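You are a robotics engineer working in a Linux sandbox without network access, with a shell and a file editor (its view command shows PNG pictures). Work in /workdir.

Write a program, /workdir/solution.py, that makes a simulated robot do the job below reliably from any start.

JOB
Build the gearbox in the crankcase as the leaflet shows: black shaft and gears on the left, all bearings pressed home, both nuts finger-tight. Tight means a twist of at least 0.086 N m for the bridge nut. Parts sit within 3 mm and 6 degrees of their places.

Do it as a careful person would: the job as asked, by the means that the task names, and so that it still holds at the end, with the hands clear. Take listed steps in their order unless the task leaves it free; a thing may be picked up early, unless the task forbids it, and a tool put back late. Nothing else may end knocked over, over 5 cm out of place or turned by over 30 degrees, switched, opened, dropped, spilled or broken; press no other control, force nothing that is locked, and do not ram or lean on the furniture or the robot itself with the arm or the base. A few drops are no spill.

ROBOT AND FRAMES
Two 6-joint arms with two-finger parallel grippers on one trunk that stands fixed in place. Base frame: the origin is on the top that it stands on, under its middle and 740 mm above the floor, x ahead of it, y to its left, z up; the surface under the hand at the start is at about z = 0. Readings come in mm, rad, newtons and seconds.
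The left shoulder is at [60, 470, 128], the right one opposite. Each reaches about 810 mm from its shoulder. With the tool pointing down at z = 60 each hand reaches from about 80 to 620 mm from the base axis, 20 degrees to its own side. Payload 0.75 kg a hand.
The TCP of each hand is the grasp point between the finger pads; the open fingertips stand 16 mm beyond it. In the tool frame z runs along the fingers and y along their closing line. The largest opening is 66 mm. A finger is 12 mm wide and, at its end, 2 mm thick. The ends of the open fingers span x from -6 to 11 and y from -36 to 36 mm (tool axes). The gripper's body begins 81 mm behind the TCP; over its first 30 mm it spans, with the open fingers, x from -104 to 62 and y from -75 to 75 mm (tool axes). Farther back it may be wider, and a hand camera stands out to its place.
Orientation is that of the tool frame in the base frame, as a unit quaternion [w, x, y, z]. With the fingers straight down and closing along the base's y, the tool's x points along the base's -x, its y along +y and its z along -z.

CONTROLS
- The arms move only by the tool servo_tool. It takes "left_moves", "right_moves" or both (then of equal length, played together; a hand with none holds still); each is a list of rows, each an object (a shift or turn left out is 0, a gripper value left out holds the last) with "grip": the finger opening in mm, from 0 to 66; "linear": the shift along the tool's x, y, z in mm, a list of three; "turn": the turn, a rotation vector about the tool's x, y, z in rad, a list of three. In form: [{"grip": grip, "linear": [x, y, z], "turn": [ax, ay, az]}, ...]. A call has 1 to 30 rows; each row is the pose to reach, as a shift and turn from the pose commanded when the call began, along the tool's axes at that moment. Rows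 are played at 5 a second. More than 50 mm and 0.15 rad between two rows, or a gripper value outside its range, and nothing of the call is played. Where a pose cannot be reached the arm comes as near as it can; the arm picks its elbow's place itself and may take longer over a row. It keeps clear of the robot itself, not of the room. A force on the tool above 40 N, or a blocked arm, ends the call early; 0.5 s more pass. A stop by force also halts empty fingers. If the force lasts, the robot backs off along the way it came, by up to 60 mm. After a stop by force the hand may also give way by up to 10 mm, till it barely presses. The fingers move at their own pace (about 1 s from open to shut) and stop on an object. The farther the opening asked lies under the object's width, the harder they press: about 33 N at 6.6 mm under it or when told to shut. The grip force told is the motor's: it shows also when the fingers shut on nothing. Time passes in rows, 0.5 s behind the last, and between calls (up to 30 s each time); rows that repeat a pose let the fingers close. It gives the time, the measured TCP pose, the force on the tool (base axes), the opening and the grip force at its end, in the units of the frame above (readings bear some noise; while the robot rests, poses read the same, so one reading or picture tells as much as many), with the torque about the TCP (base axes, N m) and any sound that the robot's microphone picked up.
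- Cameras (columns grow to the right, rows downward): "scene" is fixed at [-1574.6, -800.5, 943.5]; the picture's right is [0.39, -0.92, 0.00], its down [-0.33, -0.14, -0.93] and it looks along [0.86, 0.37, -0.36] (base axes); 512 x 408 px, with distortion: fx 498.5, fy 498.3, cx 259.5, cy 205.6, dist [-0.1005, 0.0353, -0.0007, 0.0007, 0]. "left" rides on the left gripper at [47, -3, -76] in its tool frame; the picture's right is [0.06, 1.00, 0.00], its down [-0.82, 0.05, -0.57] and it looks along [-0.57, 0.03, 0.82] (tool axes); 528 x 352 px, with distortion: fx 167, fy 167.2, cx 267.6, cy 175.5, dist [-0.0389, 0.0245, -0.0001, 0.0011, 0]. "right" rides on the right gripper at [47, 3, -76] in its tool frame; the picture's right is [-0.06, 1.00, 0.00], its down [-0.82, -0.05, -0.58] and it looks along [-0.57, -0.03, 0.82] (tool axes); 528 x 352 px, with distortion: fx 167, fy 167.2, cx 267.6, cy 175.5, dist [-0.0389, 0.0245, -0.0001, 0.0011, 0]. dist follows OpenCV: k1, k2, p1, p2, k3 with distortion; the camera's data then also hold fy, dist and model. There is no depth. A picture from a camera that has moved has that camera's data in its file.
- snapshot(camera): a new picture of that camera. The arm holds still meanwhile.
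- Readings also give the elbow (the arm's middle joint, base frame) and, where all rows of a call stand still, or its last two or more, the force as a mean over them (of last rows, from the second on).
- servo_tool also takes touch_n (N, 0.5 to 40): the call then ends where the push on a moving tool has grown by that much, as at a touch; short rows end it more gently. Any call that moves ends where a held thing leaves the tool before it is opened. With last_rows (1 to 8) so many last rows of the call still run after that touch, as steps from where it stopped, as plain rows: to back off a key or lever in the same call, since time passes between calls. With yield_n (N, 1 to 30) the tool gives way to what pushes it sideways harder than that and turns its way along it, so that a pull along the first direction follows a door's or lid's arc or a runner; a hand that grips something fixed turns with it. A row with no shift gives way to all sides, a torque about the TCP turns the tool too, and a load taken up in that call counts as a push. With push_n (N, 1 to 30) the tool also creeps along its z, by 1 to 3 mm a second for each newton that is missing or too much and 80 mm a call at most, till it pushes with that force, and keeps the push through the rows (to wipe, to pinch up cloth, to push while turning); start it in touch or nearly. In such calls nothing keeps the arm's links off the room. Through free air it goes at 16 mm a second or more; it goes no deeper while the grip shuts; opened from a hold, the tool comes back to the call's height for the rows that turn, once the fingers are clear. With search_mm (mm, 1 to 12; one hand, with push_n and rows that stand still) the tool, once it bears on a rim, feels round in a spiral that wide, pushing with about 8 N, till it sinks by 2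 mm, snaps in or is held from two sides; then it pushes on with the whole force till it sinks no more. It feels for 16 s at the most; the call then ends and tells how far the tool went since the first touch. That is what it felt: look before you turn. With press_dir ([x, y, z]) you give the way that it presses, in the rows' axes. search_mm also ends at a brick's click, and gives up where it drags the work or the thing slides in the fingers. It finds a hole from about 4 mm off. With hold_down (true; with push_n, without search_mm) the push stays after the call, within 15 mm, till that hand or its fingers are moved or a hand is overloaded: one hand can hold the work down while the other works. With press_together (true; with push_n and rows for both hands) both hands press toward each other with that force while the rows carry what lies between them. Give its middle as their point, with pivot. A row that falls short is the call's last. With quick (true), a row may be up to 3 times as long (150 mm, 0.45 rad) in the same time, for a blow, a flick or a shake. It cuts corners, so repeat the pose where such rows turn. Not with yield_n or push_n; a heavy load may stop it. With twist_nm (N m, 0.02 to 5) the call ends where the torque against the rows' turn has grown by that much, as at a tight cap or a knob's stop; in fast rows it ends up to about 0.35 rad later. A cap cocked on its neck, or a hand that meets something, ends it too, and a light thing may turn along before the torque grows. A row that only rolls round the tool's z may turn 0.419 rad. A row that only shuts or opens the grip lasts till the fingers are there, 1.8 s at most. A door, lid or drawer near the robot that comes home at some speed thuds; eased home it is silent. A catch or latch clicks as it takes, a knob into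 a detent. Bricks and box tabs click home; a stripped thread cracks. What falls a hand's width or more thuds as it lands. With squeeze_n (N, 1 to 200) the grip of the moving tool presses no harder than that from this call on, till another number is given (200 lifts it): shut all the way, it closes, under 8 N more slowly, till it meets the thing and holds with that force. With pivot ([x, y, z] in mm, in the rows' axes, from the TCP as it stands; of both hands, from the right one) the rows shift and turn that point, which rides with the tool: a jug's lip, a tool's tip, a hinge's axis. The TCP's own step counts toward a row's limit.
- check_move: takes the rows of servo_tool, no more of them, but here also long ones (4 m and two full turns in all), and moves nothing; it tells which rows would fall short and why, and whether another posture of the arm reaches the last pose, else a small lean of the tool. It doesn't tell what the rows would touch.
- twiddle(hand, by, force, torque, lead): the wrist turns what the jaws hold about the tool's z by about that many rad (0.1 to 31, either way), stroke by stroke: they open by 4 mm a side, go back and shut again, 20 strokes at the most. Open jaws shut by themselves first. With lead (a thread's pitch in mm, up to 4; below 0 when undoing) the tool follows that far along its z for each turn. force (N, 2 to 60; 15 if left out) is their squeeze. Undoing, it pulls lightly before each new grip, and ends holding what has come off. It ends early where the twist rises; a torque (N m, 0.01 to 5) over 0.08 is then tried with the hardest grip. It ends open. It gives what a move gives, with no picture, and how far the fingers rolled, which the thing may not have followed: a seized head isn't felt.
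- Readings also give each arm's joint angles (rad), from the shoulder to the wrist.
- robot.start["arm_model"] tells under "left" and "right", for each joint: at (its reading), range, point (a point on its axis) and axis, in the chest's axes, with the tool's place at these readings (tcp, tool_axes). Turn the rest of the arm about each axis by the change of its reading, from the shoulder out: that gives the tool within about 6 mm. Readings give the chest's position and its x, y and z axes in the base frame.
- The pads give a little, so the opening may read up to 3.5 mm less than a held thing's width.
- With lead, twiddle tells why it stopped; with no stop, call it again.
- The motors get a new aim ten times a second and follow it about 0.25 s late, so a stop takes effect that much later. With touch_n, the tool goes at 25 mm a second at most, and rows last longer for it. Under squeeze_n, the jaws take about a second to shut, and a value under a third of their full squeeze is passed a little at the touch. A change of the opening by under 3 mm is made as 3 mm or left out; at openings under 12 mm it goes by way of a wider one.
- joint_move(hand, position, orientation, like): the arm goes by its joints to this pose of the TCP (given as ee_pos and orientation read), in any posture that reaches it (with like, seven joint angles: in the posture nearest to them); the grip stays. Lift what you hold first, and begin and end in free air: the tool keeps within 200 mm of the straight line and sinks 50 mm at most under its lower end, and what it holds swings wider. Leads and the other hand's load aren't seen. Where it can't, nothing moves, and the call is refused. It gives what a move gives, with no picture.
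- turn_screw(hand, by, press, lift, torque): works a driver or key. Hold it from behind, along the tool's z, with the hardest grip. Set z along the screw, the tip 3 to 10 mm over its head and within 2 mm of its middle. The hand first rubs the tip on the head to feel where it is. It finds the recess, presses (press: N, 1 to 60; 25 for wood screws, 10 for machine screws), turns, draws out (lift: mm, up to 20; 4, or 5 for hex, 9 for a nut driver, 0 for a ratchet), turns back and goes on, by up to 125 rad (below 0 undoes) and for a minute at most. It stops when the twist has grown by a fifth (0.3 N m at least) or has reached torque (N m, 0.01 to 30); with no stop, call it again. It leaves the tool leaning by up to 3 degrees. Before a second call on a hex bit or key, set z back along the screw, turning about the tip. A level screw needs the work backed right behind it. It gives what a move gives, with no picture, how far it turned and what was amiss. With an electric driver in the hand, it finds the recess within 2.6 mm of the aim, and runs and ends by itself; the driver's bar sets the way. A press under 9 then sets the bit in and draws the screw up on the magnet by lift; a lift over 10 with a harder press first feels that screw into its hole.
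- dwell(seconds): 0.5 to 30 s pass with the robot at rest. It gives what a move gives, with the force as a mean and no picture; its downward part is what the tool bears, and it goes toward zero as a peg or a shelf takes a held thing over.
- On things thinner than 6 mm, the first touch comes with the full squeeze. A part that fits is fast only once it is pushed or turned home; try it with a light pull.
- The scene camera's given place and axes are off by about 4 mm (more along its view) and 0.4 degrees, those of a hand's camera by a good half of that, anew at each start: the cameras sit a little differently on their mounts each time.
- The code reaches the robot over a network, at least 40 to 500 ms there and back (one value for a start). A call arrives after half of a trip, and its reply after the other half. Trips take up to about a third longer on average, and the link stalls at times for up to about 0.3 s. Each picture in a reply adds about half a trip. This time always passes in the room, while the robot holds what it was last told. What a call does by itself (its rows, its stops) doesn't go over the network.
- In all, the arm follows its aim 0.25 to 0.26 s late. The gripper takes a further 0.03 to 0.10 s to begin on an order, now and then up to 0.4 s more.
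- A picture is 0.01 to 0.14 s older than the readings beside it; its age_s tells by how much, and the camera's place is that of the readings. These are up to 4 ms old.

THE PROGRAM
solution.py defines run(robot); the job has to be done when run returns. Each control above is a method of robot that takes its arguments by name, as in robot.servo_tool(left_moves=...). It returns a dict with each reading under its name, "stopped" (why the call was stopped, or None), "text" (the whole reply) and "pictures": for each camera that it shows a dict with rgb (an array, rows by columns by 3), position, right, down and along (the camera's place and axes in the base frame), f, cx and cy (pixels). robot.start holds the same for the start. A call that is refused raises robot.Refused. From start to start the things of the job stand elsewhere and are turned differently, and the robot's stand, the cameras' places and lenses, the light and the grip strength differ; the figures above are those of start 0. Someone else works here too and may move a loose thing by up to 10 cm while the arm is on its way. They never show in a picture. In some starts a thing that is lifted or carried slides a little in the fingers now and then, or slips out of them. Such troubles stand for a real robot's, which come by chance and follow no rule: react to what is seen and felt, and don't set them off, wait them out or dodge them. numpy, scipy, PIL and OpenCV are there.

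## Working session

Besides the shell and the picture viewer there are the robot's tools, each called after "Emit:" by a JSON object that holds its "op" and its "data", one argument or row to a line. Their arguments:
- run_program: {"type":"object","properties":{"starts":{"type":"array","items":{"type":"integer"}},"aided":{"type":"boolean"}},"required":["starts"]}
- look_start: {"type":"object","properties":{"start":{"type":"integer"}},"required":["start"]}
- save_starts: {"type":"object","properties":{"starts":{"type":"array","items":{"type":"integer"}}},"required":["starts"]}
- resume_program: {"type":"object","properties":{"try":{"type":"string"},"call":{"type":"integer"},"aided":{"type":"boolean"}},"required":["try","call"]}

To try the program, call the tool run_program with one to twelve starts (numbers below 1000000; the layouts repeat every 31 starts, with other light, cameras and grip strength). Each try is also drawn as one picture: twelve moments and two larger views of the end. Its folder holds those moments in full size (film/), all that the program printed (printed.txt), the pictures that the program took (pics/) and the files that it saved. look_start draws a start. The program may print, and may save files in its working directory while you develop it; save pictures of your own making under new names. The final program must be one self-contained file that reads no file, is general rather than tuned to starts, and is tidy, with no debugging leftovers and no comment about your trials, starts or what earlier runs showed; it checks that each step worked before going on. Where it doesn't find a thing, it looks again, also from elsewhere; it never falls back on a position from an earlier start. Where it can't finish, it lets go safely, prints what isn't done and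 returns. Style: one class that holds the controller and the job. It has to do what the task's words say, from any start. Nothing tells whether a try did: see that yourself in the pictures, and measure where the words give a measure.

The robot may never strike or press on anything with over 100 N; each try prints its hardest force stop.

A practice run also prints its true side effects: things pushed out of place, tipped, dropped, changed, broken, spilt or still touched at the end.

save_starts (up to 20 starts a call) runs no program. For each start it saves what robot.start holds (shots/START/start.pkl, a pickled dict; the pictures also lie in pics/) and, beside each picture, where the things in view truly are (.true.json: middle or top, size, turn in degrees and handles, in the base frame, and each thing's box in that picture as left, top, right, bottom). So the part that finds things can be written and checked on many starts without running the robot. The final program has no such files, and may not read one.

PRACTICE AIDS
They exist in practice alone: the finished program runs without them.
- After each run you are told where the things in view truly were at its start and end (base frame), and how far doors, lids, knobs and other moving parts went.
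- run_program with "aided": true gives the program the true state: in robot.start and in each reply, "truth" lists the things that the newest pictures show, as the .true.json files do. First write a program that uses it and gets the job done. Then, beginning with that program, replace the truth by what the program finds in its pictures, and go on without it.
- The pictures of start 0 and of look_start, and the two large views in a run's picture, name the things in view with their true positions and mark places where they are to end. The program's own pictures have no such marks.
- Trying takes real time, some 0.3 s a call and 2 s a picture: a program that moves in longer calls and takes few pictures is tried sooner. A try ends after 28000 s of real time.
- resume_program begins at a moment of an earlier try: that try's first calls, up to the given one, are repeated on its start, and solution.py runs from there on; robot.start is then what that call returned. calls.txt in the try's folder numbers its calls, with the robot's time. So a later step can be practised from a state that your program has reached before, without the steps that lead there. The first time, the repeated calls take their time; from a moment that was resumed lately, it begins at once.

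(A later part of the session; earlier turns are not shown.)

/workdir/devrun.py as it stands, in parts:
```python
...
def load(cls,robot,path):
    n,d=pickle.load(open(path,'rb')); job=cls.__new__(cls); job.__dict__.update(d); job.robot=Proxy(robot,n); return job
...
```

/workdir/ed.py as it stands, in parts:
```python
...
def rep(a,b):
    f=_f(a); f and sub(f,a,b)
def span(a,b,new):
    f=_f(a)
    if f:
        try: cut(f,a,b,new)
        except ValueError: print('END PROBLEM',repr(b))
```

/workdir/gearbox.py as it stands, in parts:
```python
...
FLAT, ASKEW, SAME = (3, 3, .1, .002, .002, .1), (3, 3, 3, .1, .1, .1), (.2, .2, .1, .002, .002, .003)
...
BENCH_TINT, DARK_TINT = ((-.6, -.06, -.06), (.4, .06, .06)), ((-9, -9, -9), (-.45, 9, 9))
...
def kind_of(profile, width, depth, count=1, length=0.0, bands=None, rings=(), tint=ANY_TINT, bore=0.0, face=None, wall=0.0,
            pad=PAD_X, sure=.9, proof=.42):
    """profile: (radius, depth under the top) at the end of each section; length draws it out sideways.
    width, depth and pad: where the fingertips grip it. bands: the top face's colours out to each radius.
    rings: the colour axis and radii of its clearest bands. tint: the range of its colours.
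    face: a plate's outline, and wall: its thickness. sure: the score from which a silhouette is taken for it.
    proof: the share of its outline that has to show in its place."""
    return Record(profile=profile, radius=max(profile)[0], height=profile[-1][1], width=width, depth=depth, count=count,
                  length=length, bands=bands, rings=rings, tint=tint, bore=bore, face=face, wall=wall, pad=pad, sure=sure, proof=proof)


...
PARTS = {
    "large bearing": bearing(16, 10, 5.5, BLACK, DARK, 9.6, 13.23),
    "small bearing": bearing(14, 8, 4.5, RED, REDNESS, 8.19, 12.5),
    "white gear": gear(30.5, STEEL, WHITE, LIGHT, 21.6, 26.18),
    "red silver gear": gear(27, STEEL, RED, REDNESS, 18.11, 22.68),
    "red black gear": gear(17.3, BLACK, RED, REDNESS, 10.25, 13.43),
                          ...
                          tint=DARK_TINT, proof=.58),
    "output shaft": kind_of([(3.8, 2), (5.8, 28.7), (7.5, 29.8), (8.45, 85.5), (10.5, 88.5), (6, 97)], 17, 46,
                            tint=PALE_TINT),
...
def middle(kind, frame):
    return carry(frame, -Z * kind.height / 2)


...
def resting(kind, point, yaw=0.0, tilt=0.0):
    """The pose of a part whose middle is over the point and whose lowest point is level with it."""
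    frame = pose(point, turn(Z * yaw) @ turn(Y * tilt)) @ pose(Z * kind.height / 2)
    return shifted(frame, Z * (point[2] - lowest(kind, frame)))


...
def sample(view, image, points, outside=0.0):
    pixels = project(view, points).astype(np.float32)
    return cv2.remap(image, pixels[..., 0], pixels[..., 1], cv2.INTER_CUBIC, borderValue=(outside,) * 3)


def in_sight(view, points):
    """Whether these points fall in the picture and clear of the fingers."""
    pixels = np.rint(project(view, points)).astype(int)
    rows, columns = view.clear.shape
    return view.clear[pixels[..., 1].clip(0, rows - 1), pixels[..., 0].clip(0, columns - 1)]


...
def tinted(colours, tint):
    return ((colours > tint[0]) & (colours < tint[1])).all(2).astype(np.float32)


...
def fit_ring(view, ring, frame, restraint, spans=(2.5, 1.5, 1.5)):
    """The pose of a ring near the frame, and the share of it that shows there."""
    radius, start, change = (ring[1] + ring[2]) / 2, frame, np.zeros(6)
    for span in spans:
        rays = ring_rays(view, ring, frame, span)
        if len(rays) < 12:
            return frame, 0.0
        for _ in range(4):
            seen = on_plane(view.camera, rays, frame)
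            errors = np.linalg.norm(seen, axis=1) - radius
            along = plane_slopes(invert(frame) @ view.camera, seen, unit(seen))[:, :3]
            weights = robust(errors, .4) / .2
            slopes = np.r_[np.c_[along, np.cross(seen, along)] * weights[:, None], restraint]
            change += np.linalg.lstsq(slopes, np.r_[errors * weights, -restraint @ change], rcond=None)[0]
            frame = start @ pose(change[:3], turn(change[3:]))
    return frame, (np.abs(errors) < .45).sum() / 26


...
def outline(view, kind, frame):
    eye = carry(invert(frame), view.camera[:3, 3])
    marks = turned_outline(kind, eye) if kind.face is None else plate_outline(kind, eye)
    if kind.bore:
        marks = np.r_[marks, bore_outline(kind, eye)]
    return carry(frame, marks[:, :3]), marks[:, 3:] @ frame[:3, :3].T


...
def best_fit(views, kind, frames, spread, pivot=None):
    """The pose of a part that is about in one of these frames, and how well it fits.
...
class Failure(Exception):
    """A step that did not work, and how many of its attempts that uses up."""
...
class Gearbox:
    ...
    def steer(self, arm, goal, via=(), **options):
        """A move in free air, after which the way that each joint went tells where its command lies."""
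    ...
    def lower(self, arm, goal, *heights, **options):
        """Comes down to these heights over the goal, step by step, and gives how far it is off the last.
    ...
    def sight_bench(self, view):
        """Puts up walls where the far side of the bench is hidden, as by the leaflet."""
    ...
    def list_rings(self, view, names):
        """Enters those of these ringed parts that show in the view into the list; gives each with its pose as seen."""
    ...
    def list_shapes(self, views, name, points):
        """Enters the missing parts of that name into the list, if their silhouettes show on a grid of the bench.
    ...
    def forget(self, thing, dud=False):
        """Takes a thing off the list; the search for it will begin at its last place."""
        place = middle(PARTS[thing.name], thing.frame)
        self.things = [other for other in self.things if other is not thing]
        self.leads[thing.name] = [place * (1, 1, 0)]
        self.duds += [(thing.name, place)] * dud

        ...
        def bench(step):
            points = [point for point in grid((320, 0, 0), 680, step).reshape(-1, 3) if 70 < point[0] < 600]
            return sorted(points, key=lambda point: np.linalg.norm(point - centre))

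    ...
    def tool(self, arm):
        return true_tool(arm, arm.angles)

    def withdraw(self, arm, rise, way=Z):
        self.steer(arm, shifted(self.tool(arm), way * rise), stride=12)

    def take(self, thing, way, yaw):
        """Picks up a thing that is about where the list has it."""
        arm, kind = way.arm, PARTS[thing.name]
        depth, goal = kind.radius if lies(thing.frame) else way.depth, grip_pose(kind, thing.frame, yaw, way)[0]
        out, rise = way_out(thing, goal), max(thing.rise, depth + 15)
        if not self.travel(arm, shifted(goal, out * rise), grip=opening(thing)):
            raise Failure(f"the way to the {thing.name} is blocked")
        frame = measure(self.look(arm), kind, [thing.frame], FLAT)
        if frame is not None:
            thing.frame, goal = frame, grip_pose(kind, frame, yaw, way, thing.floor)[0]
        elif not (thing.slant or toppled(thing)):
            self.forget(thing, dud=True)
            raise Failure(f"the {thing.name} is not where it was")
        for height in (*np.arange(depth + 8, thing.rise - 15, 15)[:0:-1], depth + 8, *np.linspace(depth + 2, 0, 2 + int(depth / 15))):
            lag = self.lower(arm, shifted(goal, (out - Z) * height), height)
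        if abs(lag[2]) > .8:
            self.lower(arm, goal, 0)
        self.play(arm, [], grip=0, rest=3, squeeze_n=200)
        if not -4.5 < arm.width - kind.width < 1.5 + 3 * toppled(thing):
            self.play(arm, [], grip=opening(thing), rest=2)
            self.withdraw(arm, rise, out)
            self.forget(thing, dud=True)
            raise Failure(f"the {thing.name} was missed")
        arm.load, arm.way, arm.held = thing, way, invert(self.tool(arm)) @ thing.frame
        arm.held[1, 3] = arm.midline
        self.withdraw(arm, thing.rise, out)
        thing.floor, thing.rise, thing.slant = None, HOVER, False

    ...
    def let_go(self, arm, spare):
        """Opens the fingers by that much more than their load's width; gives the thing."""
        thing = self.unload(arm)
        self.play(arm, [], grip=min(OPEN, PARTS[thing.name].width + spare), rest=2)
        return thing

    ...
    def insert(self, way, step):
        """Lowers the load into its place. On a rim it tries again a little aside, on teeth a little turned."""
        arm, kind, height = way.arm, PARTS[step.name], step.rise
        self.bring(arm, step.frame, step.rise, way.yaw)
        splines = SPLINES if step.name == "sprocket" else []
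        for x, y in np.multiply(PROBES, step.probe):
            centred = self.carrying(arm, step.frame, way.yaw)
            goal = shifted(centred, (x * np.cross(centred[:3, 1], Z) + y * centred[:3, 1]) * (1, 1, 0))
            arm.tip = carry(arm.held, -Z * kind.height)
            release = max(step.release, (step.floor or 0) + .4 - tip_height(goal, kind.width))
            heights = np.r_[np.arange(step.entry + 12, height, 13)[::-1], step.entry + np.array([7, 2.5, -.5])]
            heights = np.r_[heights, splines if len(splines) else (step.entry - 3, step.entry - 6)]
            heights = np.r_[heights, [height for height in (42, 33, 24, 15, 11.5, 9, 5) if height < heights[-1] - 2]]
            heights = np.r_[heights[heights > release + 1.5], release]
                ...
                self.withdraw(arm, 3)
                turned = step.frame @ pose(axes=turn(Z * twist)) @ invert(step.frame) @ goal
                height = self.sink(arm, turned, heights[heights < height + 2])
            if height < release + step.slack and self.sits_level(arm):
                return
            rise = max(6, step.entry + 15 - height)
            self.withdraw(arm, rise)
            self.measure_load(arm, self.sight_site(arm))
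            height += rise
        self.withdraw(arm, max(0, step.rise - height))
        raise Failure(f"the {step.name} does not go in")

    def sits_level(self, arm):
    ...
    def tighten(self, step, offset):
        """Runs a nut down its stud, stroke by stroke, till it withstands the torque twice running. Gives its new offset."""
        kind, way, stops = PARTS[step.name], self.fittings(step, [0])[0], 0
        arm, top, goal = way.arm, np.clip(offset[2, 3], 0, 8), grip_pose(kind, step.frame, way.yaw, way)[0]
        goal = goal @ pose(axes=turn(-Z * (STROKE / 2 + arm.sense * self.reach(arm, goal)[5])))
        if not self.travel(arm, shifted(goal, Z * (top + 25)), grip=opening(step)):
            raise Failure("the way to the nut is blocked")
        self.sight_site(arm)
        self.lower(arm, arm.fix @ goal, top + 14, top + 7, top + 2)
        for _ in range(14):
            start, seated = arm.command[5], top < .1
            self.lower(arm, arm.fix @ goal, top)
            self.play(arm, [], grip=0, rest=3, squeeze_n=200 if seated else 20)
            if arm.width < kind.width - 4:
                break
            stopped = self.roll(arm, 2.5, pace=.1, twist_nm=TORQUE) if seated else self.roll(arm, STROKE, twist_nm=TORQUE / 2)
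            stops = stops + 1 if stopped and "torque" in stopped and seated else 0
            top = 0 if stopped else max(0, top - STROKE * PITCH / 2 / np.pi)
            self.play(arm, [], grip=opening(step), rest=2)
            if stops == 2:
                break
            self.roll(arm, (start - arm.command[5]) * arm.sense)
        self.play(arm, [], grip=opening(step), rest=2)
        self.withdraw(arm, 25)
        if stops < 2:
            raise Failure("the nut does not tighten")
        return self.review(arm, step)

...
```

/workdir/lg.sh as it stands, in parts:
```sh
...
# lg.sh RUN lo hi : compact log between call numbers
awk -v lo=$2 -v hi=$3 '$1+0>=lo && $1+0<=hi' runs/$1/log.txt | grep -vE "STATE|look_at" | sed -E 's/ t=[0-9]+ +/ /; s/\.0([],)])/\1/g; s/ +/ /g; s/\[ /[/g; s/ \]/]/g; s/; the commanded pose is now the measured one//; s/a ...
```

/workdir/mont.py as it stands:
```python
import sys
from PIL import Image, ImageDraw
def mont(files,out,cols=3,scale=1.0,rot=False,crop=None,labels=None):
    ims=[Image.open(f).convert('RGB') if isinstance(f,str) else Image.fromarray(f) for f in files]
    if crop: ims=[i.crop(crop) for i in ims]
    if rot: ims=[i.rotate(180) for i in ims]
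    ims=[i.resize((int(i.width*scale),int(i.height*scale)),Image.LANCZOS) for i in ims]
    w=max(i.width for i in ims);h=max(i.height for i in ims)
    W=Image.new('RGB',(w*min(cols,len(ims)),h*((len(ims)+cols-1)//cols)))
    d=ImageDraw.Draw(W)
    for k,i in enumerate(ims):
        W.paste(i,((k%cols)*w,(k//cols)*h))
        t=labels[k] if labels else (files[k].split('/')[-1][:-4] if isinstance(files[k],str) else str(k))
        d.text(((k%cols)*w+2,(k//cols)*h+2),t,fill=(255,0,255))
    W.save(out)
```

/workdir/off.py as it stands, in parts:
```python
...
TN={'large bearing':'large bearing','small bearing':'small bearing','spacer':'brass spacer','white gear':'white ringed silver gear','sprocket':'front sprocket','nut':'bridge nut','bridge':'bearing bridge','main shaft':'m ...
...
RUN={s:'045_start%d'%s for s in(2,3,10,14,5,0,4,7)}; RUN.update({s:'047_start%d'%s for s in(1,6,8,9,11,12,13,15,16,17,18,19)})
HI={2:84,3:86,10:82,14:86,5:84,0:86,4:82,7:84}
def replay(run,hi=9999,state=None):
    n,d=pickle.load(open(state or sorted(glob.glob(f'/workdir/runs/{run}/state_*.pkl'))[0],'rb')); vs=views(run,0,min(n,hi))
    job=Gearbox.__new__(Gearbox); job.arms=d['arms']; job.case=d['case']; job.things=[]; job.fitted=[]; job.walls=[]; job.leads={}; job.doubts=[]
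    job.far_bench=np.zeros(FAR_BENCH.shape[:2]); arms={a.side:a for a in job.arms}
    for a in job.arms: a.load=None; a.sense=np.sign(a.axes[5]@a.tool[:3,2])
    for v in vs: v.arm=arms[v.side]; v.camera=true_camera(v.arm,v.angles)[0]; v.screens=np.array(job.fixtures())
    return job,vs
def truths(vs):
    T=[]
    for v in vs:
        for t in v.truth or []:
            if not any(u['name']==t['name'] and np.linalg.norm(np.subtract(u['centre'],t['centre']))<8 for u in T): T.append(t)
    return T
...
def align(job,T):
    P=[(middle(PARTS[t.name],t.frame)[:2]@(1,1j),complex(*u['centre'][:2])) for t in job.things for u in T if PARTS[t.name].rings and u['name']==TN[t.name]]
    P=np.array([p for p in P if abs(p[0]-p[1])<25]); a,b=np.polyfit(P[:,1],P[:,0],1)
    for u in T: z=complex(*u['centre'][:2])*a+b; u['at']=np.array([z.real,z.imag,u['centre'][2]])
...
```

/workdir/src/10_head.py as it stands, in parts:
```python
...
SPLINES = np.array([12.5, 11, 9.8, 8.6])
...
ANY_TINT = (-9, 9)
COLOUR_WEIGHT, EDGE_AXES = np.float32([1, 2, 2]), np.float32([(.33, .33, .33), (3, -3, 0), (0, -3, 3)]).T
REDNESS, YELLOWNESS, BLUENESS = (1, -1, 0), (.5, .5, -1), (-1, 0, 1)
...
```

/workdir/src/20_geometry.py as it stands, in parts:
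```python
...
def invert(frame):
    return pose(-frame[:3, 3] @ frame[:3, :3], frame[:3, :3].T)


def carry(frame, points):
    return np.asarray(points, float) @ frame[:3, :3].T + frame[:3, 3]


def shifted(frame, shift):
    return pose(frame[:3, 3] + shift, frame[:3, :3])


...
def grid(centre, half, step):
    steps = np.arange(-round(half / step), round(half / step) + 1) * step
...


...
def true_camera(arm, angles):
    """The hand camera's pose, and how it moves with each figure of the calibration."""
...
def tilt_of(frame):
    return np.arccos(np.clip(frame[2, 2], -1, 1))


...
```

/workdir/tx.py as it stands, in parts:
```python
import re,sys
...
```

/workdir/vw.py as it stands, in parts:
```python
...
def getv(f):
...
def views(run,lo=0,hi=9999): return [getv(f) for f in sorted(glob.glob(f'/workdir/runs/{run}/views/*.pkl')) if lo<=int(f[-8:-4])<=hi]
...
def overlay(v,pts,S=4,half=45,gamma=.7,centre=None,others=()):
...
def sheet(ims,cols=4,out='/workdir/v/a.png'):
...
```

```bash
cd /workdir; python3 tx.py 051_start50 247 259 | cut -c1-100; for s in 32 44 37 48; do echo "== $s"; grep -m1 EXPLORED runs/051_start$s/log.txt | cut -c1-70; grep -E "output shaft" runs/051_start$s/log.txt | grep -E "strays|FAIL|take|put_d" | sed -E 's/ +/ /g; s/output shaft//; s/ t=[0-9]+//; s/yaw [-0-9]+//g; s/\.0([],)])/\1/g' | cut -c1-215 | sed -n '2,9p'; done
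```

```text
247 {right: 14} [331.1, -427.2, 263.6] F [3.7, 1.0, 0.4] w 66.0 0.0 right joints allow a turn about 
248 {left: 14} [548.9, 169.2, 101.1] F [-5.6, 1.6, -0.1] w 28.9 0.1 left joints allow a turn about t
250 {left: 2} [554.9, 169.4, 101.5] F [-3.5, 0.9, 0.9] w 28.9 0.0 left joints allow a turn about the
251 {left: 3} [554.1, 169.2, 96.2] F [0.1, -1.5, 3.0] w 28.9 0.1 left joints allow a turn about the 
252 {left: 3} [553.9, 168.9, 82.1] F [1.3, -0.3, 3.1] w 28.9 0.0 left joints allow a turn about the 
253 {left: 3} [554.0, 169.2, 69.2] F [1.4, -0.6, 2.2] w 28.9 0.2 left joints allow a turn about the 
254 {left: 3} [553.1, 168.3, 54.8] F [1.4, -1.0, 2.4] w 28.9 0.1 left joints allow a turn about the 
255 {left: 4, squeeze_n: 200} [552.9, 168.2, 54.7] F [-0.6, -0.3, 4.3] w 16.0 32.9 left joints allow
256 {left: 6} [551.4, 169.6, 84.1] F [0.9, -0.8, -0.1] w 11.2 32.8 left joints allow a turn about th
257 {left: 4} [552.3, 169.8, 84.3] F [0.5, 0.0, 5.6] w 11.2 32.9 left joints allow a turn about the 
258 {left: 3} [551.9, 169.8, 81.5] F [1.0, 0.4, 2.2] w 29.2 0.2 left joints allow a turn about the t
259 {left: 6} [552.3, 170.7, 103.3] F [0.7, 0.2, -4.6] w 29.2 0.1 left joints allow a turn about the
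== 32
89 t=240 EXPLORED cpu 70 case [276.2 -52.1   0. ] missing []
208 FAILURE the  slipped in the fingers [([324, -82, 39], 92, 176)]
244 strays 233  [321.2 -52.6 45.4] 125 cpu 250 0.71 [328.9 -94.7 44.2] tilt 90  ; 0.66 [329.9 -94.6 46.4] tilt 88  ; 0.64 [326. -68. 77.7] tilt 38  TRUE [([324, -82, 39], 92, 176)]
255 strays 244  [328.9 -94.7 44.2] 18 cpu 19 0.77 [329.4 -94.1 43.3] tilt 90  ; 0.61 [323. -91.2 82. ] tilt 44  ; 0.55 [ 328.3 -106.6 48.7] tilt 97  TRUE [([324, -82, 39], 92, 176)]
266 strays 255  [329.9 -94.6 46.4] 18 cpu 16 0.75 [329.6 -95. 45.3] tilt 88  ; 0.62 [328.9 -93.7 44.6] tilt 88  ; 0.60 [ 344.7 -107. 81.1] tilt 42  TRUE [([324, -82, 39], 92, 176)]
277 strays 266  [326. -68. 77.7] 18 cpu 18 0.85 [327.1 -70.5 74.7] tilt 35  ; 0.60 [332.5 -80.9 69.6] tilt 40  ; 0.51 [326. -76.8 84.5] tilt 148  TRUE [([324, -82, 39], 92, 176)]
403 strays 388  [320. 0. 45.4] 125 cpu 254 0.74 [317. 103.6 50.7] tilt 24  ; 0.67 [355. 34.1 90.3] tilt 20  ; 0.64 [336.6 -47. 89.2] tilt 157  TRUE [([324, -82, 39], 92, 176)]
414 strays 403  [317. 103.6 50.7] 18 cpu 17 0.77 [329.6 110.4 50.5] tilt 23  ; 0.50 [315.5 87.6 81.2] tilt 138  ; 0.47 [335.4 87.1 77.5] tilt 40  TRUE [([324, -82, 39], 92, 176)]
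424 strays 414  [355. 34.1 90.3] 18 cpu 15 0.81 [342.5 48.3 63.4] tilt 153  ; 0.70 [352.6 38.2 91.8] tilt 19  ; 0.61 [371. 48.6 65.2] tilt 57  TRUE [([324, -82, 39], 92, 176)]
== 44
91 t=235 EXPLORED cpu 57 case [274.5 150.8   0. ] missing ['yellow bla
220 FAILURE the  slipped in the fingers [([308, 119, 39], 92, 5)]
256 strays 244  [319.5 150.7 45.4] 125 cpu 246 0.68 [364. 103.5 41. ] tilt 127  ; 0.65 [321.8 107.2 57.6] tilt 72  ; 0.65 [360.2 119.7 45.1] tilt 51  TRUE [([308, 119, 39], 92, 5)]
267 strays 256  [364. 103.5 41. ] 18 cpu 16 0.67 [357.3 88.1 46.9] tilt 41  ; 0.67 [365.1 103.4 39.9] tilt 126  ; 0.57 [378.7 116.4 50.1] tilt 41  TRUE [([308, 119, 39], 92, 5)]
278 strays 267  [321.8 107.2 57.6] 18 cpu 18 0.69 [321.7 105.7 57.8] tilt 71  ; 0.65 [307.3 121.5 73.1] tilt 43  ; 0.60 [338.7 90.4 82.1] tilt 134  TRUE [([308, 119, 39], 92, 5)]
289 strays 278  [360.2 119.7 45.1] 18 cpu 18 0.69 [359.8 119.9 43.9] tilt 56  ; 0.56 [359.2 111.9 37.3] tilt 124  ; 0.56 [349.3 131. 77.3] tilt 125  TRUE [([308, 119, 39], 92, 5)]
312 strays 304  [400.6 124.5 16.9] 18 cpu 16 0.76 [397.8 128.1 20.5] tilt 103  ; 0.62 [408.8 111.9 45.1] tilt 48  ; 0.52 [409.3 139.5 61.4] tilt 108  TRUE [([308, 119, 39], 92, 5)]
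323 FAILURE the fingers could not get round the  [([308, 119, 39], 92, 5)]
344 strays 332  [319.5 150.7 45.4] 125 cpu 245 0.68 [380.1 115.9 47.4] tilt 141  ; 0.65 [322.3 104.4 75.2] tilt 44  ; 0.64 [363.6 102.6 41.3] tilt 126  TRUE [([308, 119, 39], 92, 5)]
== 37
89 t=212 EXPLORED cpu 71 case [271.7 -50.9   0. ] missing []
219 FAILURE the  slipped in the fingers [([304, -49, 79], 0, -92)]
255 strays 244  [316.7 -51. 45.4] 125 cpu 250 0.65 [ 371.4 -170.5 57.6] tilt 150  ; 0.59 [343.6 25.6 90.7] tilt 22  ; 0.58 [222.9 -37.2 60.2] tilt 104  TRUE [([304, -49, 79], 0, -92)]
264 strays 255  [ 371.4 -170.5 57.6] 18 cpu 16 0.67 [ 370.3 -170.6 60.7] tilt 146  ; 0.42 [ 358.1 -178.7 62.5] tilt 31  ; 0.41 [ 357.6 -188.1 27.3] tilt 98  TRUE [([304, -49, 79], 0, -92)]
277 strays 264  [343.6 25.6 90.7] 18 cpu 17 0.67 [355.2 42.2 94.5] tilt 10  ; 0.61 [328. 42.3 69.1] tilt 168  ; 0.60 [347.9 46.1 74.3] tilt 115  TRUE [([304, -49, 79], 0, -92)]
291 strays 277  [222.9 -37.2 60.2] 18 cpu 18 0.61 [205.8 -25.8 45.8] tilt 90  ; 0.56 [204.5 -40.7 56.3] tilt 84  ; 0.52 [240. -32.9 77.7] tilt 44  TRUE [([304, -49, 79], 0, -92)]
420 strays 405  [320. 0. 45.4] 125 cpu 257 0.64 [350.5 39.2 96.9] tilt 13  ; 0.63 [248.6 31.4 87.5] tilt 23  ; 0.58 [225.1 -4. 47.2] tilt 91  TRUE [([304, -49, 79], 0, -92)]
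430 strays 420  [350.5 39.2 96.9] 18 cpu 16 0.81 [336.6 51.4 60. ] tilt 150  ; 0.70 [347.5 41.1 93.7] tilt 15  ; 0.60 [356.7 51.2 60. ] tilt 75  TRUE [([304, -49, 79], 0, -92)]
441 strays 430  [248.6 31.4 87.5] 18 cpu 16 0.69 [251.3 33.8 90.7] tilt 21  ; 0.63 [255.9 46.1 51.9] tilt 98  ; 0.46 [266.6 43.1 112.5] tilt 63  TRUE [([304, -49, 79], 0, -92)]
== 48
89 t=246 EXPLORED cpu 68 case [272.7 -52.8   0. ] missing []
181 FAILURE the  slipped in the fingers [([406, 133, 56], 0, -90)]
196 strays 185  [403.6 129.7 56. ] 18 cpu 15 1.27 [403.6 129.4 56.1] tilt 0  ; 0.61 [407.7 118.3 61. ] tilt 162  ; 0.58 [389.1 150.4 32.7] tilt 112  TRUE [([406, 133, 56], 0, -90)]
196 take left  [403.6 129.4 56.1] tilt 0  grip .88 lean 0.60
212 FAILURE the  slipped in the fingers [([307, -39, 79], 0, -93)]
248 strays 237  [317.7 -53. 45.4] 125 cpu 253 0.64 [344.1 23.1 91.5] tilt 23  ; 0.62 [375.8 -98.6 52.6] tilt 22  ; 0.61 [380.1 -98.6 53.9] tilt 147  TRUE [([307, -39, 79], 0, -93)]
261 strays 248  [344.1 23.1 91.5] 18 cpu 19 0.78 [356.5 40.3 93.4] tilt 11  ; 0.63 [329.4 41.7 75. ] tilt 170  ; 0.49 [325.6 42.6 91.8] tilt 75  TRUE [([307, -39, 79], 0, -93)]
275 strays 261  [375.8 -98.6 52.6] 18 cpu 18 0.68 [376.5 -99.9 48.1] tilt 20  ; 0.60 [373.7 -96.6 49.5] tilt 138  ; 0.58 [391.7 -82. 50.8] tilt 140  TRUE [([307, -39, 79], 0, -93)]
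286 strays 275  [380.1 -98.6 53.9] 18 cpu 18 0.72 [381.4 -82.1 89.9] tilt 176  ; 0.66 [378.9 -99.9 54.1] tilt 145  ; 0.64 [ 371.7 -112.9 47. ] tilt 31  TRUE [([307, -39, 79], 0, -93)]
```

```bash
cd /workdir; cat > t1.py <<'E'
from vw import *
vs=views('051_start50',249,275)
k=PARTS['main shaft']; f=resting(k,np.array([560.7,158.5,0]))
ims=[]
for v in vs:
    p,n=outline(v,k,f); ims.append(overlay(v,p,S=3,half=45))
    print(v.n,v.camera[:3,3],'%.2f'%best_fit([v],k,[f],SAME)[1], in_sight(v,p).mean())
sheet(ims,cols=4)
E
python3 t1.py
```

```text
249 [484.16 226.6  131.38] 0.35 1.0
261 [461.43 174.58 233.91] 0.56 1.0
263 [497.23 238.39 225.  ] 0.49 1.0
266 [517.1  139.14 240.37] 0.66 1.0
269 [514.93 282.81 222.21] 0.71 1.0
271 [426.3  153.83 231.86] 0.53 1.0
273 [516.43 282.14 214.33] 0.63 1.0
275 [421.96 156.94 224.62] 0.61 1.0
```

View /workdir/v/a.png

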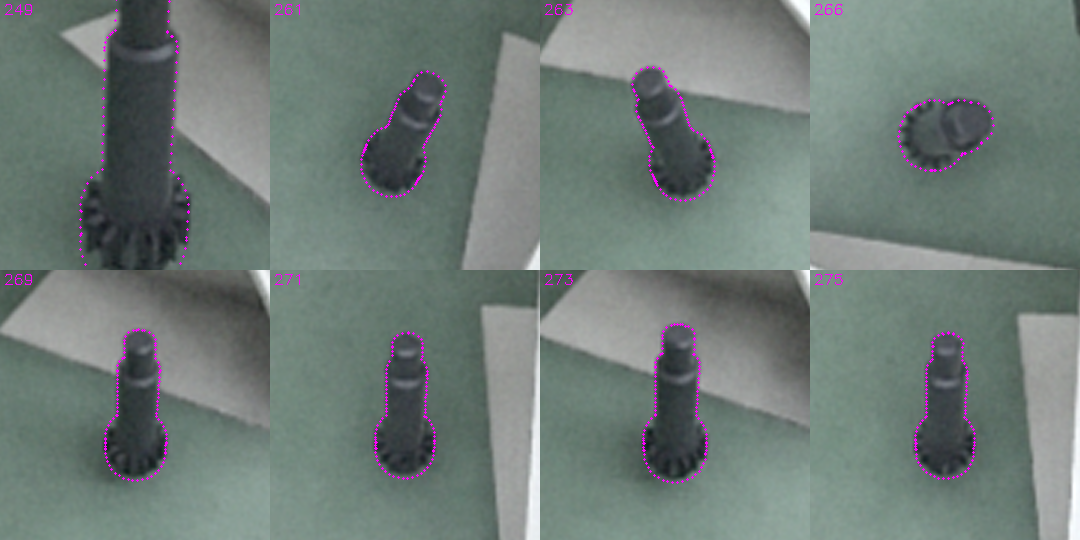

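```bash
cd /workdir; cat off.py; cat t_s.py | head -40; cat > t1.py <<'E'
from vw import *
import re
k=PARTS['main shaft']
for run in sorted(glob.glob('runs/04[89]_start*')+glob.glob('runs/05[01]_start*')):
    st=sorted(glob.glob(run+'/state_*'))
    if len(st)<3: continue
    n,d=pickle.load(open(st[1],'rb')); th=[t for t in d['things'] if t.name=='main shaft']
    if not th: continue
    f=th[0].frame; C=[]
    for p in sorted(glob.glob(run+'/views/*.pkl')):
        if int(p[-8:-4])>n: break
        v=pickle.load(open(p,'rb'))
        if np.linalg.norm(v['camera'][:3,3]-f[:3,3])>260: continue
        v=getv(p); arm=[a for a in d['arms'] if a.side==v.side][0]; v.camera=true_camera(arm,v.angles)[0]
        P=carry(f,np.array([(0,0,-z) for z in range(20,66,4)])); s=in_sight(v,P)
        if s.any(): C.append(sample(v,v.colours,P[s][None])[0])
    if C: C=np.vstack(C); print(run[5:],len(C),*[np.percentile(C[:,i],[10,50,90]) for i in range(3)],'%.2f'%tinted(C[None],DARK_TINT).mean())
E
python3 t1.py
```

```text
"""offline replay of survey views -> list of things, compared with the truth.  off.py [starts...]"""
import sys,time,os
os.environ.setdefault('OMP_NUM_THREADS','1'); os.environ.setdefault('OPENBLAS_NUM_THREADS','1')
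from vw import *
cv2.setNumThreads(1)
TN={'large bearing':'large bearing','small bearing':'small bearing','spacer':'brass spacer','white gear':'white ringed silver gear','sprocket':'front sprocket','nut':'bridge nut','bridge':'bearing bridge','main shaft':'main shaft','output shaft':'output shaft','board':'shaft board'}
for c in('red','yellow','blue'):
    for b in('silver','black'): TN[f'{c} {b} gear']=f'{c} ringed {b} gear'
RUN={s:'045_start%d'%s for s in(2,3,10,14,5,0,4,7)}; RUN.update({s:'047_start%d'%s for s in(1,6,8,9,11,12,13,15,16,17,18,19)})
HI={2:84,3:86,10:82,14:86,5:84,0:86,4:82,7:84}
def replay(run,hi=9999,state=None):
    n,d=pickle.load(open(state or sorted(glob.glob(f'/workdir/runs/{run}/state_*.pkl'))[0],'rb')); vs=views(run,0,min(n,hi))
    job=Gearbox.__new__(Gearbox); job.arms=d['arms']; job.case=d['case']; job.things=[]; job.fitted=[]; job.walls=[]; job.leads={}; job.doubts=[]
    job.far_bench=np.zeros(FAR_BENCH.shape[:2]); arms={a.side:a for a in job.arms}
    for a in job.arms: a.load=None; a.sense=np.sign(a.axes[5]@a.tool[:3,2])
    for v in vs: v.arm=arms[v.side]; v.camera=true_camera(v.arm,v.angles)[0]; v.screens=np.array(job.fixtures())
    return job,vs
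def truths(vs):
    T=[]
    for v in vs:
        for t in v.truth or []:
            if not any(u['name']==t['name'] and np.linalg.norm(np.subtract(u['centre'],t['centre']))<8 for u in T): T.append(t)
    return T
def fdesc(name,f): return '%-14s %s tilt %3.0f yaw %4.0f'%(name,middle(PARTS[name],f).round(0),np.degrees(np.arccos(min(1,f[2,2]))),np.degrees(np.arctan2(f[1,2],f[0,2]) if lies(f) else heading(f)))
def align(job,T):
    P=[(middle(PARTS[t.name],t.frame)[:2]@(1,1j),complex(*u['centre'][:2])) for t in job.things for u in T if PARTS[t.name].rings and u['name']==TN[t.name]]
    P=np.array([p for p in P if abs(p[0]-p[1])<25]); a,b=np.polyfit(P[:,1],P[:,0],1)
    for u in T: z=complex(*u['centre'][:2])*a+b; u['at']=np.array([z.real,z.imag,u['centre'][2]])
def err(name,f,T): return min([np.linalg.norm(middle(PARTS[name],f)-u['at']) for u in T if u['name']==TN[name]]+[999])
def stock(job,vs):
    f=f'/workdir/v/rings{job.case[0,3]:.3f}.pkl'
    if os.path.exists(f): job.things=pickle.load(open(f,'rb'))
    else:
        for v in vs: job.list_rings(v,RINGED)
        pickle.dump(job.things,open(f,'wb'))
    job.take_stock(vs)
def one(s):
    job,vs=replay(RUN[s],HI.get(s,9999)); t0=time.process_time(); DEBUG.clear(); stock(job,vs); T=truths(vs); align(job,T)
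    out=['== start %d cpu %.0f case %s missing %s'%(s,time.process_time()-t0,job.case[:2,3].round(),[(k,[u['at'].round().tolist() for u in T if u['name']==TN[k]]) for k in PARTS if job.missing(k)])]
    out+=['   OFF %.1f '%err(t.name,t.frame,T)+fdesc(t.name,t.frame) for t in job.things if 3.5<err(t.name,t.frame,T)<(39 if t.name in('nut','small bearing','board') else 9999)]
    sc=lambda k,good:max([sh+x/2 for n,x,sh,f in DEBUG if n==k and (min([np.linalg.norm(middle(PARTS[k],f)-middle(PARTS[k],t.frame)) for t in job.loose(k)]+[99])<8)==good]+[0])
    o=[u['at'] for u in T if u['name']=='output shaft']; out[0]+=' board->shaft %s'%[carry(invert(b.frame),o[0]).round()[:2] for b in job.loose('board')]
    out[0]+='\n   '+' '.join('%s %.2f/%.2f'%(k[:4],sc(k,True),sc(k,False)) for k in SHAPED)
    pickle.dump((job,T,list(DEBUG)),open(f'/workdir/v/stock{s}.pkl','wb')); return '\n'.join(out)
if __name__=='__main__':
    from multiprocessing import Pool
    with Pool(2) as p:
        for o in p.imap(one,[int(a) for a in sys.argv[1:]] or range(20)): print(o,flush=True)
from vw import *
import re,sys
from multiprocessing import Pool
ST={s.name:s for s in leaflet_steps() if 'shaft' in s.name}
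def one(run):
    out=[]; cur=None
    for line in open(run+'/log.txt'):
        m=re.match(r'(\d+) t=\d+ BEGIN fit (.*) -?\d+',line)
        if m: cur=m[2]
        m=re.match(r'(\d+) t=\d+\s+inspect',line)
        if m and cur in ST:
            try: v=getv(f'{run}/views/{int(m[1]):04d}.pkl')
            except FileNotFoundError: continue
            fixed(v); st=ST[cur]; fr=v.case@st.place; K=PARTS[cur]
            T=[t for t in v.truth or [] if cur in t['name']]
            ok=bool(T) and T[0]['tilt']<3 and abs(T[0]['centre'][2]-middle(K,fr)[2])<2
            ang=np.arccos(unit(v.camera[:3,3]-middle(K,fr))[2])
            f,sh=best_fit([v],K,[shifted(fr,Z*u) for u in (0,4,8)],ON_AXIS)
            out.append((cur,ok,ang,sh,run[5:],v.n,f[2,3]-fr[2,3]))
    return out
with Pool(2) as p: R=sum(p.map(one,sorted(glob.glob('runs/04[89]_*')+glob.glob('runs/050_*'))),[])
for name in ST:
    for ok in (True,False):
        L=sorted((r[2],r[3]) for r in R if r[0]==name and r[1]==ok)
        print(name,ok,' '.join('%.2f:%.2f'%x for x in L))
048_start0 24 [-0.62 -0.09  0.03] [-0.01  0.07  0.13] [-0.    0.08  0.17] 0.21
048_start11 38 [-0.84 -0.76 -0.46] [0.06 0.1  0.17] [0.01 0.09 0.13] 0.92
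048_start12 36 [-0.75 -0.65 -0.53] [0.06 0.1  0.12] [0.12 0.15 0.19] 0.94
048_start13 118 [-0.74 -0.62 -0.32] [0.09 0.12 0.18] [0.04 0.1  0.15] 0.67
048_start15 84 [-0.68 -0.27  0.03] [-0.01  0.03  0.12] [-0.01  0.03  0.17] 0.30
048_start16 36 [-0.98 -0.85 -0.55] [0.03 0.06 0.1 ] [0.08 0.13 0.16] 0.92
048_start17 91 [-1.   -0.88 -0.56] [0.02 0.06 0.11] [0.05 0.11 0.15] 0.99
048_start19 36 [-0.62 -0.56 -0.33] [0.04 0.09 0.12] [0.09 0.12 0.16] 0.78
048_start2 12 [-0.72 -0.68 -0.6 ] [0.06 0.1  0.14] [0.11 0.15 0.17] 0.92
048_start4 62 [-0.56 -0.01  0.02] [-0.01 -0.    0.11] [-0.01 -0.    0.16] 0.16
048_start7 72 [-0.85 -0.71 -0.38] [0.08 0.11 0.16] [0.07 0.11 0.15] 0.79
048_start9 29 [-0.85 -0.79 -0.63] [0.08 0.13 0.16] [0.08 0.1  0.14] 1.00
049_start1 27 [-0.87 -0.74 -0.55] [0.02 0.06 0.1 ] [0.07 0.11 0.17] 0.93
049_start12 36 [-0.75 -0.67 -0.57] [0.06 0.1  0.14] [0.11 0.16 0.19] 0.92
049_start13 118 [-0.74 -0.61 -0.35] [0.08 0.12 0.18] [0.05 0.1  0.15] 0.69
049_start14 18 [-0.78 -0.73 -0.68] [0.06 0.1  0.13] [0.1  0.12 0.15] 0.94
049_start15 84 [-0.7  -0.28  0.02] [-0.    0.03  0.12] [-0.01  0.04  0.17] 0.31
049_start18 24 [-0.76 -0.71 -0.59] [0.07 0.09 0.12] [0.13 0.14 0.17] 0.92
049_start2 12 [-0.72 -0.69 -0.6 ] [0.07 0.1  0.13] [0.09 0.15 0.18] 0.92
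049_start3 72 [-0.86 -0.71 -0.43] [0.04 0.09 0.13] [0.09 0.12 0.16] 0.88
049_start4 61 [-0.59 -0.01  0.01] [-0.01 -0.    0.11] [-0.01 -0.    0.16] 0.16
049_start6 67 [-0.9  -0.77 -0.43] [0.03 0.07 0.11] [0.09 0.12 0.16] 0.87
049_start8 48 [-0.84 -0.68 -0.45] [0.04 0.07 0.12] [0.09 0.13 0.15] 0.90
049_start9 31 [-0.87 -0.78 -0.62] [0.08 0.12 0.16] [0.08 0.1  0.13] 0.97
050_start31 24 [-1.14 -0.33  0.03] [-0.01  0.03  0.12] [-0.    0.07  0.16] 0.50
050_start33 12 [-0.68 -0.64 -0.6 ] [0.08 0.1  0.12] [0.12 0.14 0.17] 0.92
050_start35 71 [-0.53 -0.02  0.02] [-0.02  0.01  0.14] [-0.02  0.    0.17] 0.18
050_start36 60 [-0.89 -0.78 -0.55] [0.02 0.06 0.09] [0.08 0.11 0.14] 0.93
050_start38 72 [-0.89 -0.72 -0.39] [0.09 0.11 0.15] [0.07 0.1  0.15] 0.75
050_start41 43 [-0.94 -0.78 -0.55] [0.03 0.07 0.11] [0.08 0.11 0.15] 0.95
050_start43 36 [-0.7  -0.62 -0.46] [0.07 0.1  0.12] [0.12 0.14 0.15] 0.89
050_start45 22 [-0.74 -0.69 -0.67] [0.07 0.11 0.12] [0.1  0.11 0.14] 0.95
050_start46 84 [-0.63 -0.27  0.03] [-0.01  0.05  0.12] [-0.01  0.05  0.16] 0.30
050_start47 36 [-0.94 -0.83 -0.57] [0.02 0.05 0.08] [0.08 0.11 0.15] 0.94
051_start32 25 [-0.9  -0.71 -0.57] [0.02 0.05 0.09] [0.06 0.09 0.15] 0.92
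051_start33 12 [-0.7  -0.63 -0.6 ] [0.07 0.09 0.12] [0.12 0.14 0.16] 0.92
051_start36 91 [-0.9  -0.8  -0.56] [0.03 0.07 0.11] [0.08 0.12 0.15] 0.96
051_start37 55 [-0.86 -0.75 -0.42] [0.05 0.07 0.11] [0.1  0.13 0.16] 0.85
051_start39 48 [-0.84 -0.71 -0.48] [0.03 0.07 0.11] [0.08 0.11 0.15] 0.90
051_start40 28 [-0.84 -0.79 -0.66] [0.08 0.11 0.15] [0.08 0.11 0.14] 0.96
051_start44 114 [-0.73 -0.62 -0.31] [0.09 0.12 0.17] [0.06 0.1  0.16] 0.65
051_start45 22 [-0.75 -0.71 -0.67] [0.07 0.1  0.11] [0.1  0.11 0.14] 0.91
051_start48 73 [-1.05 -0.87 -0.56] [0.03 0.07 0.12] [0.06 0.11 0.16] 1.00
051_start49 24 [-0.79 -0.7  -0.55] [0.07 0.09 0.14] [0.09 0.14 0.18] 0.92
051_start50 36 [-0.65 -0.54 -0.33] [0.03 0.1  0.12] [0.06 0.12 0.16] 0.64
```

```bash
cd /workdir; cat > t_tint.py <<'E'
from off import *
import off,gearbox
VAR=[DARK_TINT,((-9,-9,.03),(-.3,9,9)),((-9,-9,.04),(-.22,9,9))]
RUNS=[(RUN[s],HI.get(s,9999)) for s in range(20)]+[('051_start%d'%s,9999) for s in(50,44,37)]
def one(a):
    job,vs=replay(*a); job.duds=[]; T=truths(vs)
    for v in vs: job.list_rings(v,RINGED); job.sight_bench(v)
    align(job,T); bench=grid((350,0,0),760,MAP_STEP); bench=bench[np.abs(bench[:,0,0]-350)<330]
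    for name in SHAPED:
        if name not in('main shaft','nut'): job.list_shapes(vs,name,bench)
    base=list(job.things); out='%-12s'%a[0]
    for name in('main shaft','nut'):
        for tint in VAR:
            PARTS[name].tint=tint; job.things=list(base); DEBUG.clear(); job.list_shapes(vs,name,bench)
            L=sorted([(sh+x/2,middle(PARTS[name],f)) for n,x,sh,f in DEBUG],key=lambda e:-e[0]); K=[]
            for sc,p in L:
                if all(np.linalg.norm(p-q)>10 for _,q in K): K.append((sc,p))
            known=lambda p:min([np.linalg.norm(p-u['at']) for u in T if u['name']==TN[name]]+[99])<8
            out+=' | '+' '.join('%.2f%s'%(sc,'*' if known(p) else ' ') for sc,p in K[:PARTS[name].count+1])
    return out
if __name__=='__main__':
    from multiprocessing import Pool
    with Pool(2) as p:
        for o in p.imap(one,RUNS): print(o,flush=True)
E
timeout 570 python3 t_tint.py
```

```text
multiprocessing.pool.RemoteTraceback: 
"""
Traceback (most recent call last):
  File "/workdir/t_tint.py", line 7, in one
    for v in vs: job.list_rings(v,RINGED); job.sight_bench(v)
                 ~~~~~~~~~~~~~~^^^^^^^^^^
  File "/workdir/gearbox.py", line 1400, in list_rings
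    if not alike and self.vacant(name, frame):
                     ~~~~~~~~~~~^^^^^^^^^^^^^
  File "/workdir/gearbox.py", line 1391, in vacant
    return gaps_to(middle(PARTS[name], frame), self.solids(walls=False)) > 0 and not self.doubts(name, frame)
                                                                                     ~~~~~~~~~~~^^^^^^^^^^^^^
TypeError: 'list' object is not callable
"""

The above exception was the direct cause of the following exception:

Traceback (most recent call last):
  File "/workdir/t_tint.py", line 24, in <module>
    for o in p.imap(one,RUNS): print(o,flush=True)
             ~~~~~~^^^^^^^^^^
TypeError: 'list' object is not callable
```

```bash
cd /workdir; sed -i 's/job.doubts=\[\]/job.duds=[]/' off.py; timeout 575 python3 t_tint.py
```

```text
045_start0   | 1.03* 0.77  | 1.24* 0.77  | 1.28* 0.79  | 1.25* 1.13  1.04  | 1.23* 1.20  0.80  | 1.22* 1.21  0.76 
047_start1   | 1.24* 0.47  | 1.20* 0.51  | 1.15* 0.39  | 1.41* 1.05* 0.84  | 1.39* 1.08* 0.75  | 1.37* 1.12* 0.82 
045_start2   | 1.11* 0.39  | 1.08* 0.36  | 1.12* 0.36  | 1.28* 1.12* 0.79  | 1.21* 1.21* 0.71  | 1.22* 1.20* 0.68 
045_start3   | 1.01* 0.41  | 1.04* 0.38  | 1.04* 0.38  | 1.41* 1.24* 0.88  | 1.21* 1.16* 0.70  | 1.15* 1.07* 0.69 
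045_start4   | 1.07* 0.70  | 1.15* 0.67  | 1.16* 0.64  | 1.47* 1.41* 0.72  | 1.44* 1.29* 0.72  | 1.41* 1.26* 0.78 
045_start5   | 1.13* 0.38  | 1.14* 0.37  | 1.12* 0.37  | 1.39* 1.22* 0.73  | 1.40* 1.28* 0.82  | 1.38* 1.30* 0.69 
047_start6   | 1.08* 0.66  | 1.12* 0.60  | 1.12* 0.61  | 1.45* 1.38* 0.86  | 1.48* 1.45* 0.80  | 1.48* 1.46* 0.81 
045_start7   | 0.98* | 0.91* | 0.88* 0.80  | 1.39* 1.36  0.77  | 1.44  1.36* 0.79  | 1.42  1.36* 0.70 
047_start8   | 1.13* 0.38  | 1.14* 0.37  | 1.15* 0.37  | 1.46* 1.33  0.78  | 1.47* 1.35  0.79  | 1.47* 1.26  0.78 
047_start9   | 1.05* 0.41  | 1.03* 0.40  | 1.04* 0.40  | 1.37* 1.17* 0.84  | 1.37* 1.30* 0.73  | 1.37* 1.31* 0.85 
045_start10  | 0.95* 0.35  | 0.92* 0.35  | 0.92* 0.35  | 1.46  1.27  0.81  | 1.44  1.29  0.71  | 1.43  1.30  0.75 
047_start11  | 0.99* | 0.81* 0.69  | 0.80* 0.78  | 1.40  1.36* 0.72  | 1.42  1.38* 0.69  | 1.43  1.38* 0.65 
```

```bash
cd /workdir; cat ed.py; grep -n "_TINT" src/*.py | cut -c1-170; ps aux | grep t_tint | head -3
```

```text
def sub(p,a,b,n=1):
    s=open(p).read(); assert a in s,(p,a); open(p,'w').write(s.replace(a,b) if n==0 else s.replace(a,b,n))
def cut(p,a,b,new):
    s=open(p).read(); i=s.index(a); j=len(s) if b is None else s.index(b,i); open(p,'w').write(s[:i]+new+s[j:])
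N='/workdir/src/52_finding.py'
H,G,P,S,V,M,R,U,L,D,F,J=['/workdir/src/'+f for f in '10_head.py 20_geometry.py 22_parts.py 25_solids.py 30_vision.py 40_motion.py 45_routes.py 50_survey.py 55_planning.py 60_handling.py 65_fitting.py 70_job.py'.split()]
import glob as _g
def _f(a):
    fs=[f for f in sorted(_g.glob('/workdir/src/*.py')) if a in open(f).read()]
    if len(fs)!=1 or open(fs[0]).read().count(a)!=1: print('ANCHOR PROBLEM',len(fs),repr(a[:70])); return None
    return fs[0]
def rep(a,b):
    f=_f(a); f and sub(f,a,b)
def span(a,b,new):
    f=_f(a)
    if f:
        try: cut(f,a,b,new)
        except ValueError: print('END PROBLEM',repr(b))
src/10_head.py:84:BENCH_TINT, DARK_TINT = ((-.6, -.06, -.06), (.4, .06, .06)), ((-9, -9, -9), (-.45, 9, 9))
src/10_head.py:85:STEEL_TINT, WOOD_TINT = ((-.5, .05, -.02), (9, .4, .4)), ((-.4, .25, -9), (9, 9, -.08))
src/10_head.py:86:PALE_TINT, BRASS_TINT = ((-.6, .06, -9), (9, 9, 9)), ((-.8, .05, -9), (9, 9, .03))
src/10_head.py:87:ANY_TINT = (-9, 9)
src/22_parts.py:23:def kind_of(profile, width, depth, count=1, length=0.0, bands=None, rings=(), tint=ANY_TINT, bore=0.0, face=None, wall=0.0,
src/22_parts.py:54:    "spacer": kind_of([(11.3, .6), (12, 7.4), (11.3, 8)], 24, 5, 2, bore=8.7, tint=BRASS_TINT),
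src/22_parts.py:55:    "sprocket": kind_of([(10, 4), (29.8, 12)], 59, 9, face=sprocket_face(), wall=6, tint=BRASS_TINT, pad=1),
src/22_parts.py:56:    "nut": kind_of([(6.3, .7), (6.8, 8.2), (8.3, 10)], 13.5, 5, 2, bore=4.2, tint=DARK_TINT, pad=0, sure=1.1),
src/22_parts.py:57:    "bridge": kind_of([(20.5, 10)], 41, 7, length=145, tint=STEEL_TINT, face=bridge_face()),
src/22_parts.py:58:    "board": kind_of([(22, 16)], 44, 0, length=84, tint=WOOD_TINT, wall=16,
src/22_parts.py:61:                          tint=DARK_TINT, proof=.58),
src/22_parts.py:63:                            tint=PALE_TINT),
src/52_finding.py:7:        self.far_bench += seen * (sample(view, tinted(view.colours, BENCH_TINT), FAR_BENCH) - .4)
agent    12503  0.0  0.0   4320  2672 ?        S    23:06   0:00 grep t_tint
```

```bash
cd /workdir; rm -rf src_v7; cp -r src src_v7; cat > e2.py <<'E'
from ed import *
span('BENCH_TINT, DARK_TINT =','COLOUR_WEIGHT,','''BENCH_TINT, DARK_TINT = [((-.6, -.06, -.06), (.4, .06, .06))], [((-9, -9, -9), (-.45, 9, 9))]
STEEL_TINT, WOOD_TINT = [((-.5, .05, -.02), (9, .4, .4))], [((-.4, .25, -9), (9, 9, -.08))]
PALE_TINT, BRASS_TINT = [((-.6, .06, -9), (9, 9, 9))], [((-.8, .05, -9), (9, 9, .03))]
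BLACKISH_TINT, ANY_TINT = DARK_TINT + [((-9, 0, .04), (-.25, 9, 9))], [(-9, 9)]
''')
rep('tint=DARK_TINT, proof=.58','tint=BLACKISH_TINT, proof=.58')
rep('tint: the range of its colours.','tint: the ranges of its colours.')
rep('return ((colours > tint[0]) & (colours < tint[1])).all(2).astype(np.float32)','return np.float32(np.any([((colours > low) & (colours < high)).all(2) for low, high in tint], 0))')
# insert: give up when the load has swivelled
rep('''        splines = SPLINES if step.name == "sprocket" else []
''','''        splines, first = SPLINES if step.name == "sprocket" else [], arm.held
''')
rep('''            height += rise
        self.withdraw''','''            height += rise
            if tilt_of(invert(first) @ arm.held) > (.07 if step.floor else .25):
                break
        self.withdraw''')
rep('''"""Lowers the load into its place. On a rim it tries again a little aside, on teeth a little turned."""''',
'''"""Lowers the load into its place. On a rim it tries again a little aside, on teeth a little turned.

        A load that has swivelled far in the fingers needs a new grip."""''')
# nut: settle before each grip
rep('''            self.lower(arm, arm.fix @ goal, top)
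''','''            for _ in range(4):
                if np.linalg.norm(self.lower(arm, arm.fix @ goal, top)) < 1.3:
                    break
''')
# strays are lifted gently, and along a way that is free for them too
rep('''    def withdraw(self, arm, rise, way=Z):
        self.steer(arm, shifted(self.tool(arm), way * rise), stride=12)''','''    def withdraw(self, arm, rise, way=Z, **options):
        return self.steer(arm, shifted(self.tool(arm), way * rise), stride=12, **options)''')
rep('''        self.withdraw(arm, thing.rise, out)
        thing.floor''','''        if self.withdraw(arm, thing.rise, out, **{"touch_n": 20} if thing.slant else {}) and thing.slant:
            self.forget(self.let_go(arm, 7), dud=True)
            self.withdraw(arm, rise, out)
            raise Failure(f"the {thing.name} is caught")
        thing.floor''')
E
python3 e2.py; grep -n "def best_grip" -A18 src/55_planning.py | head -3; grep -n "withdraw(" src/*.py | wc -l
```

```text
4:    def best_grip(self, way, site, solids, width=None):
5-        """The cost and the yaw of the best way to hold a part at a site, and on its way out of there."""
6-        arm, kind, best = way.arm, PARTS[site.name], (np.inf, None)
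13
```

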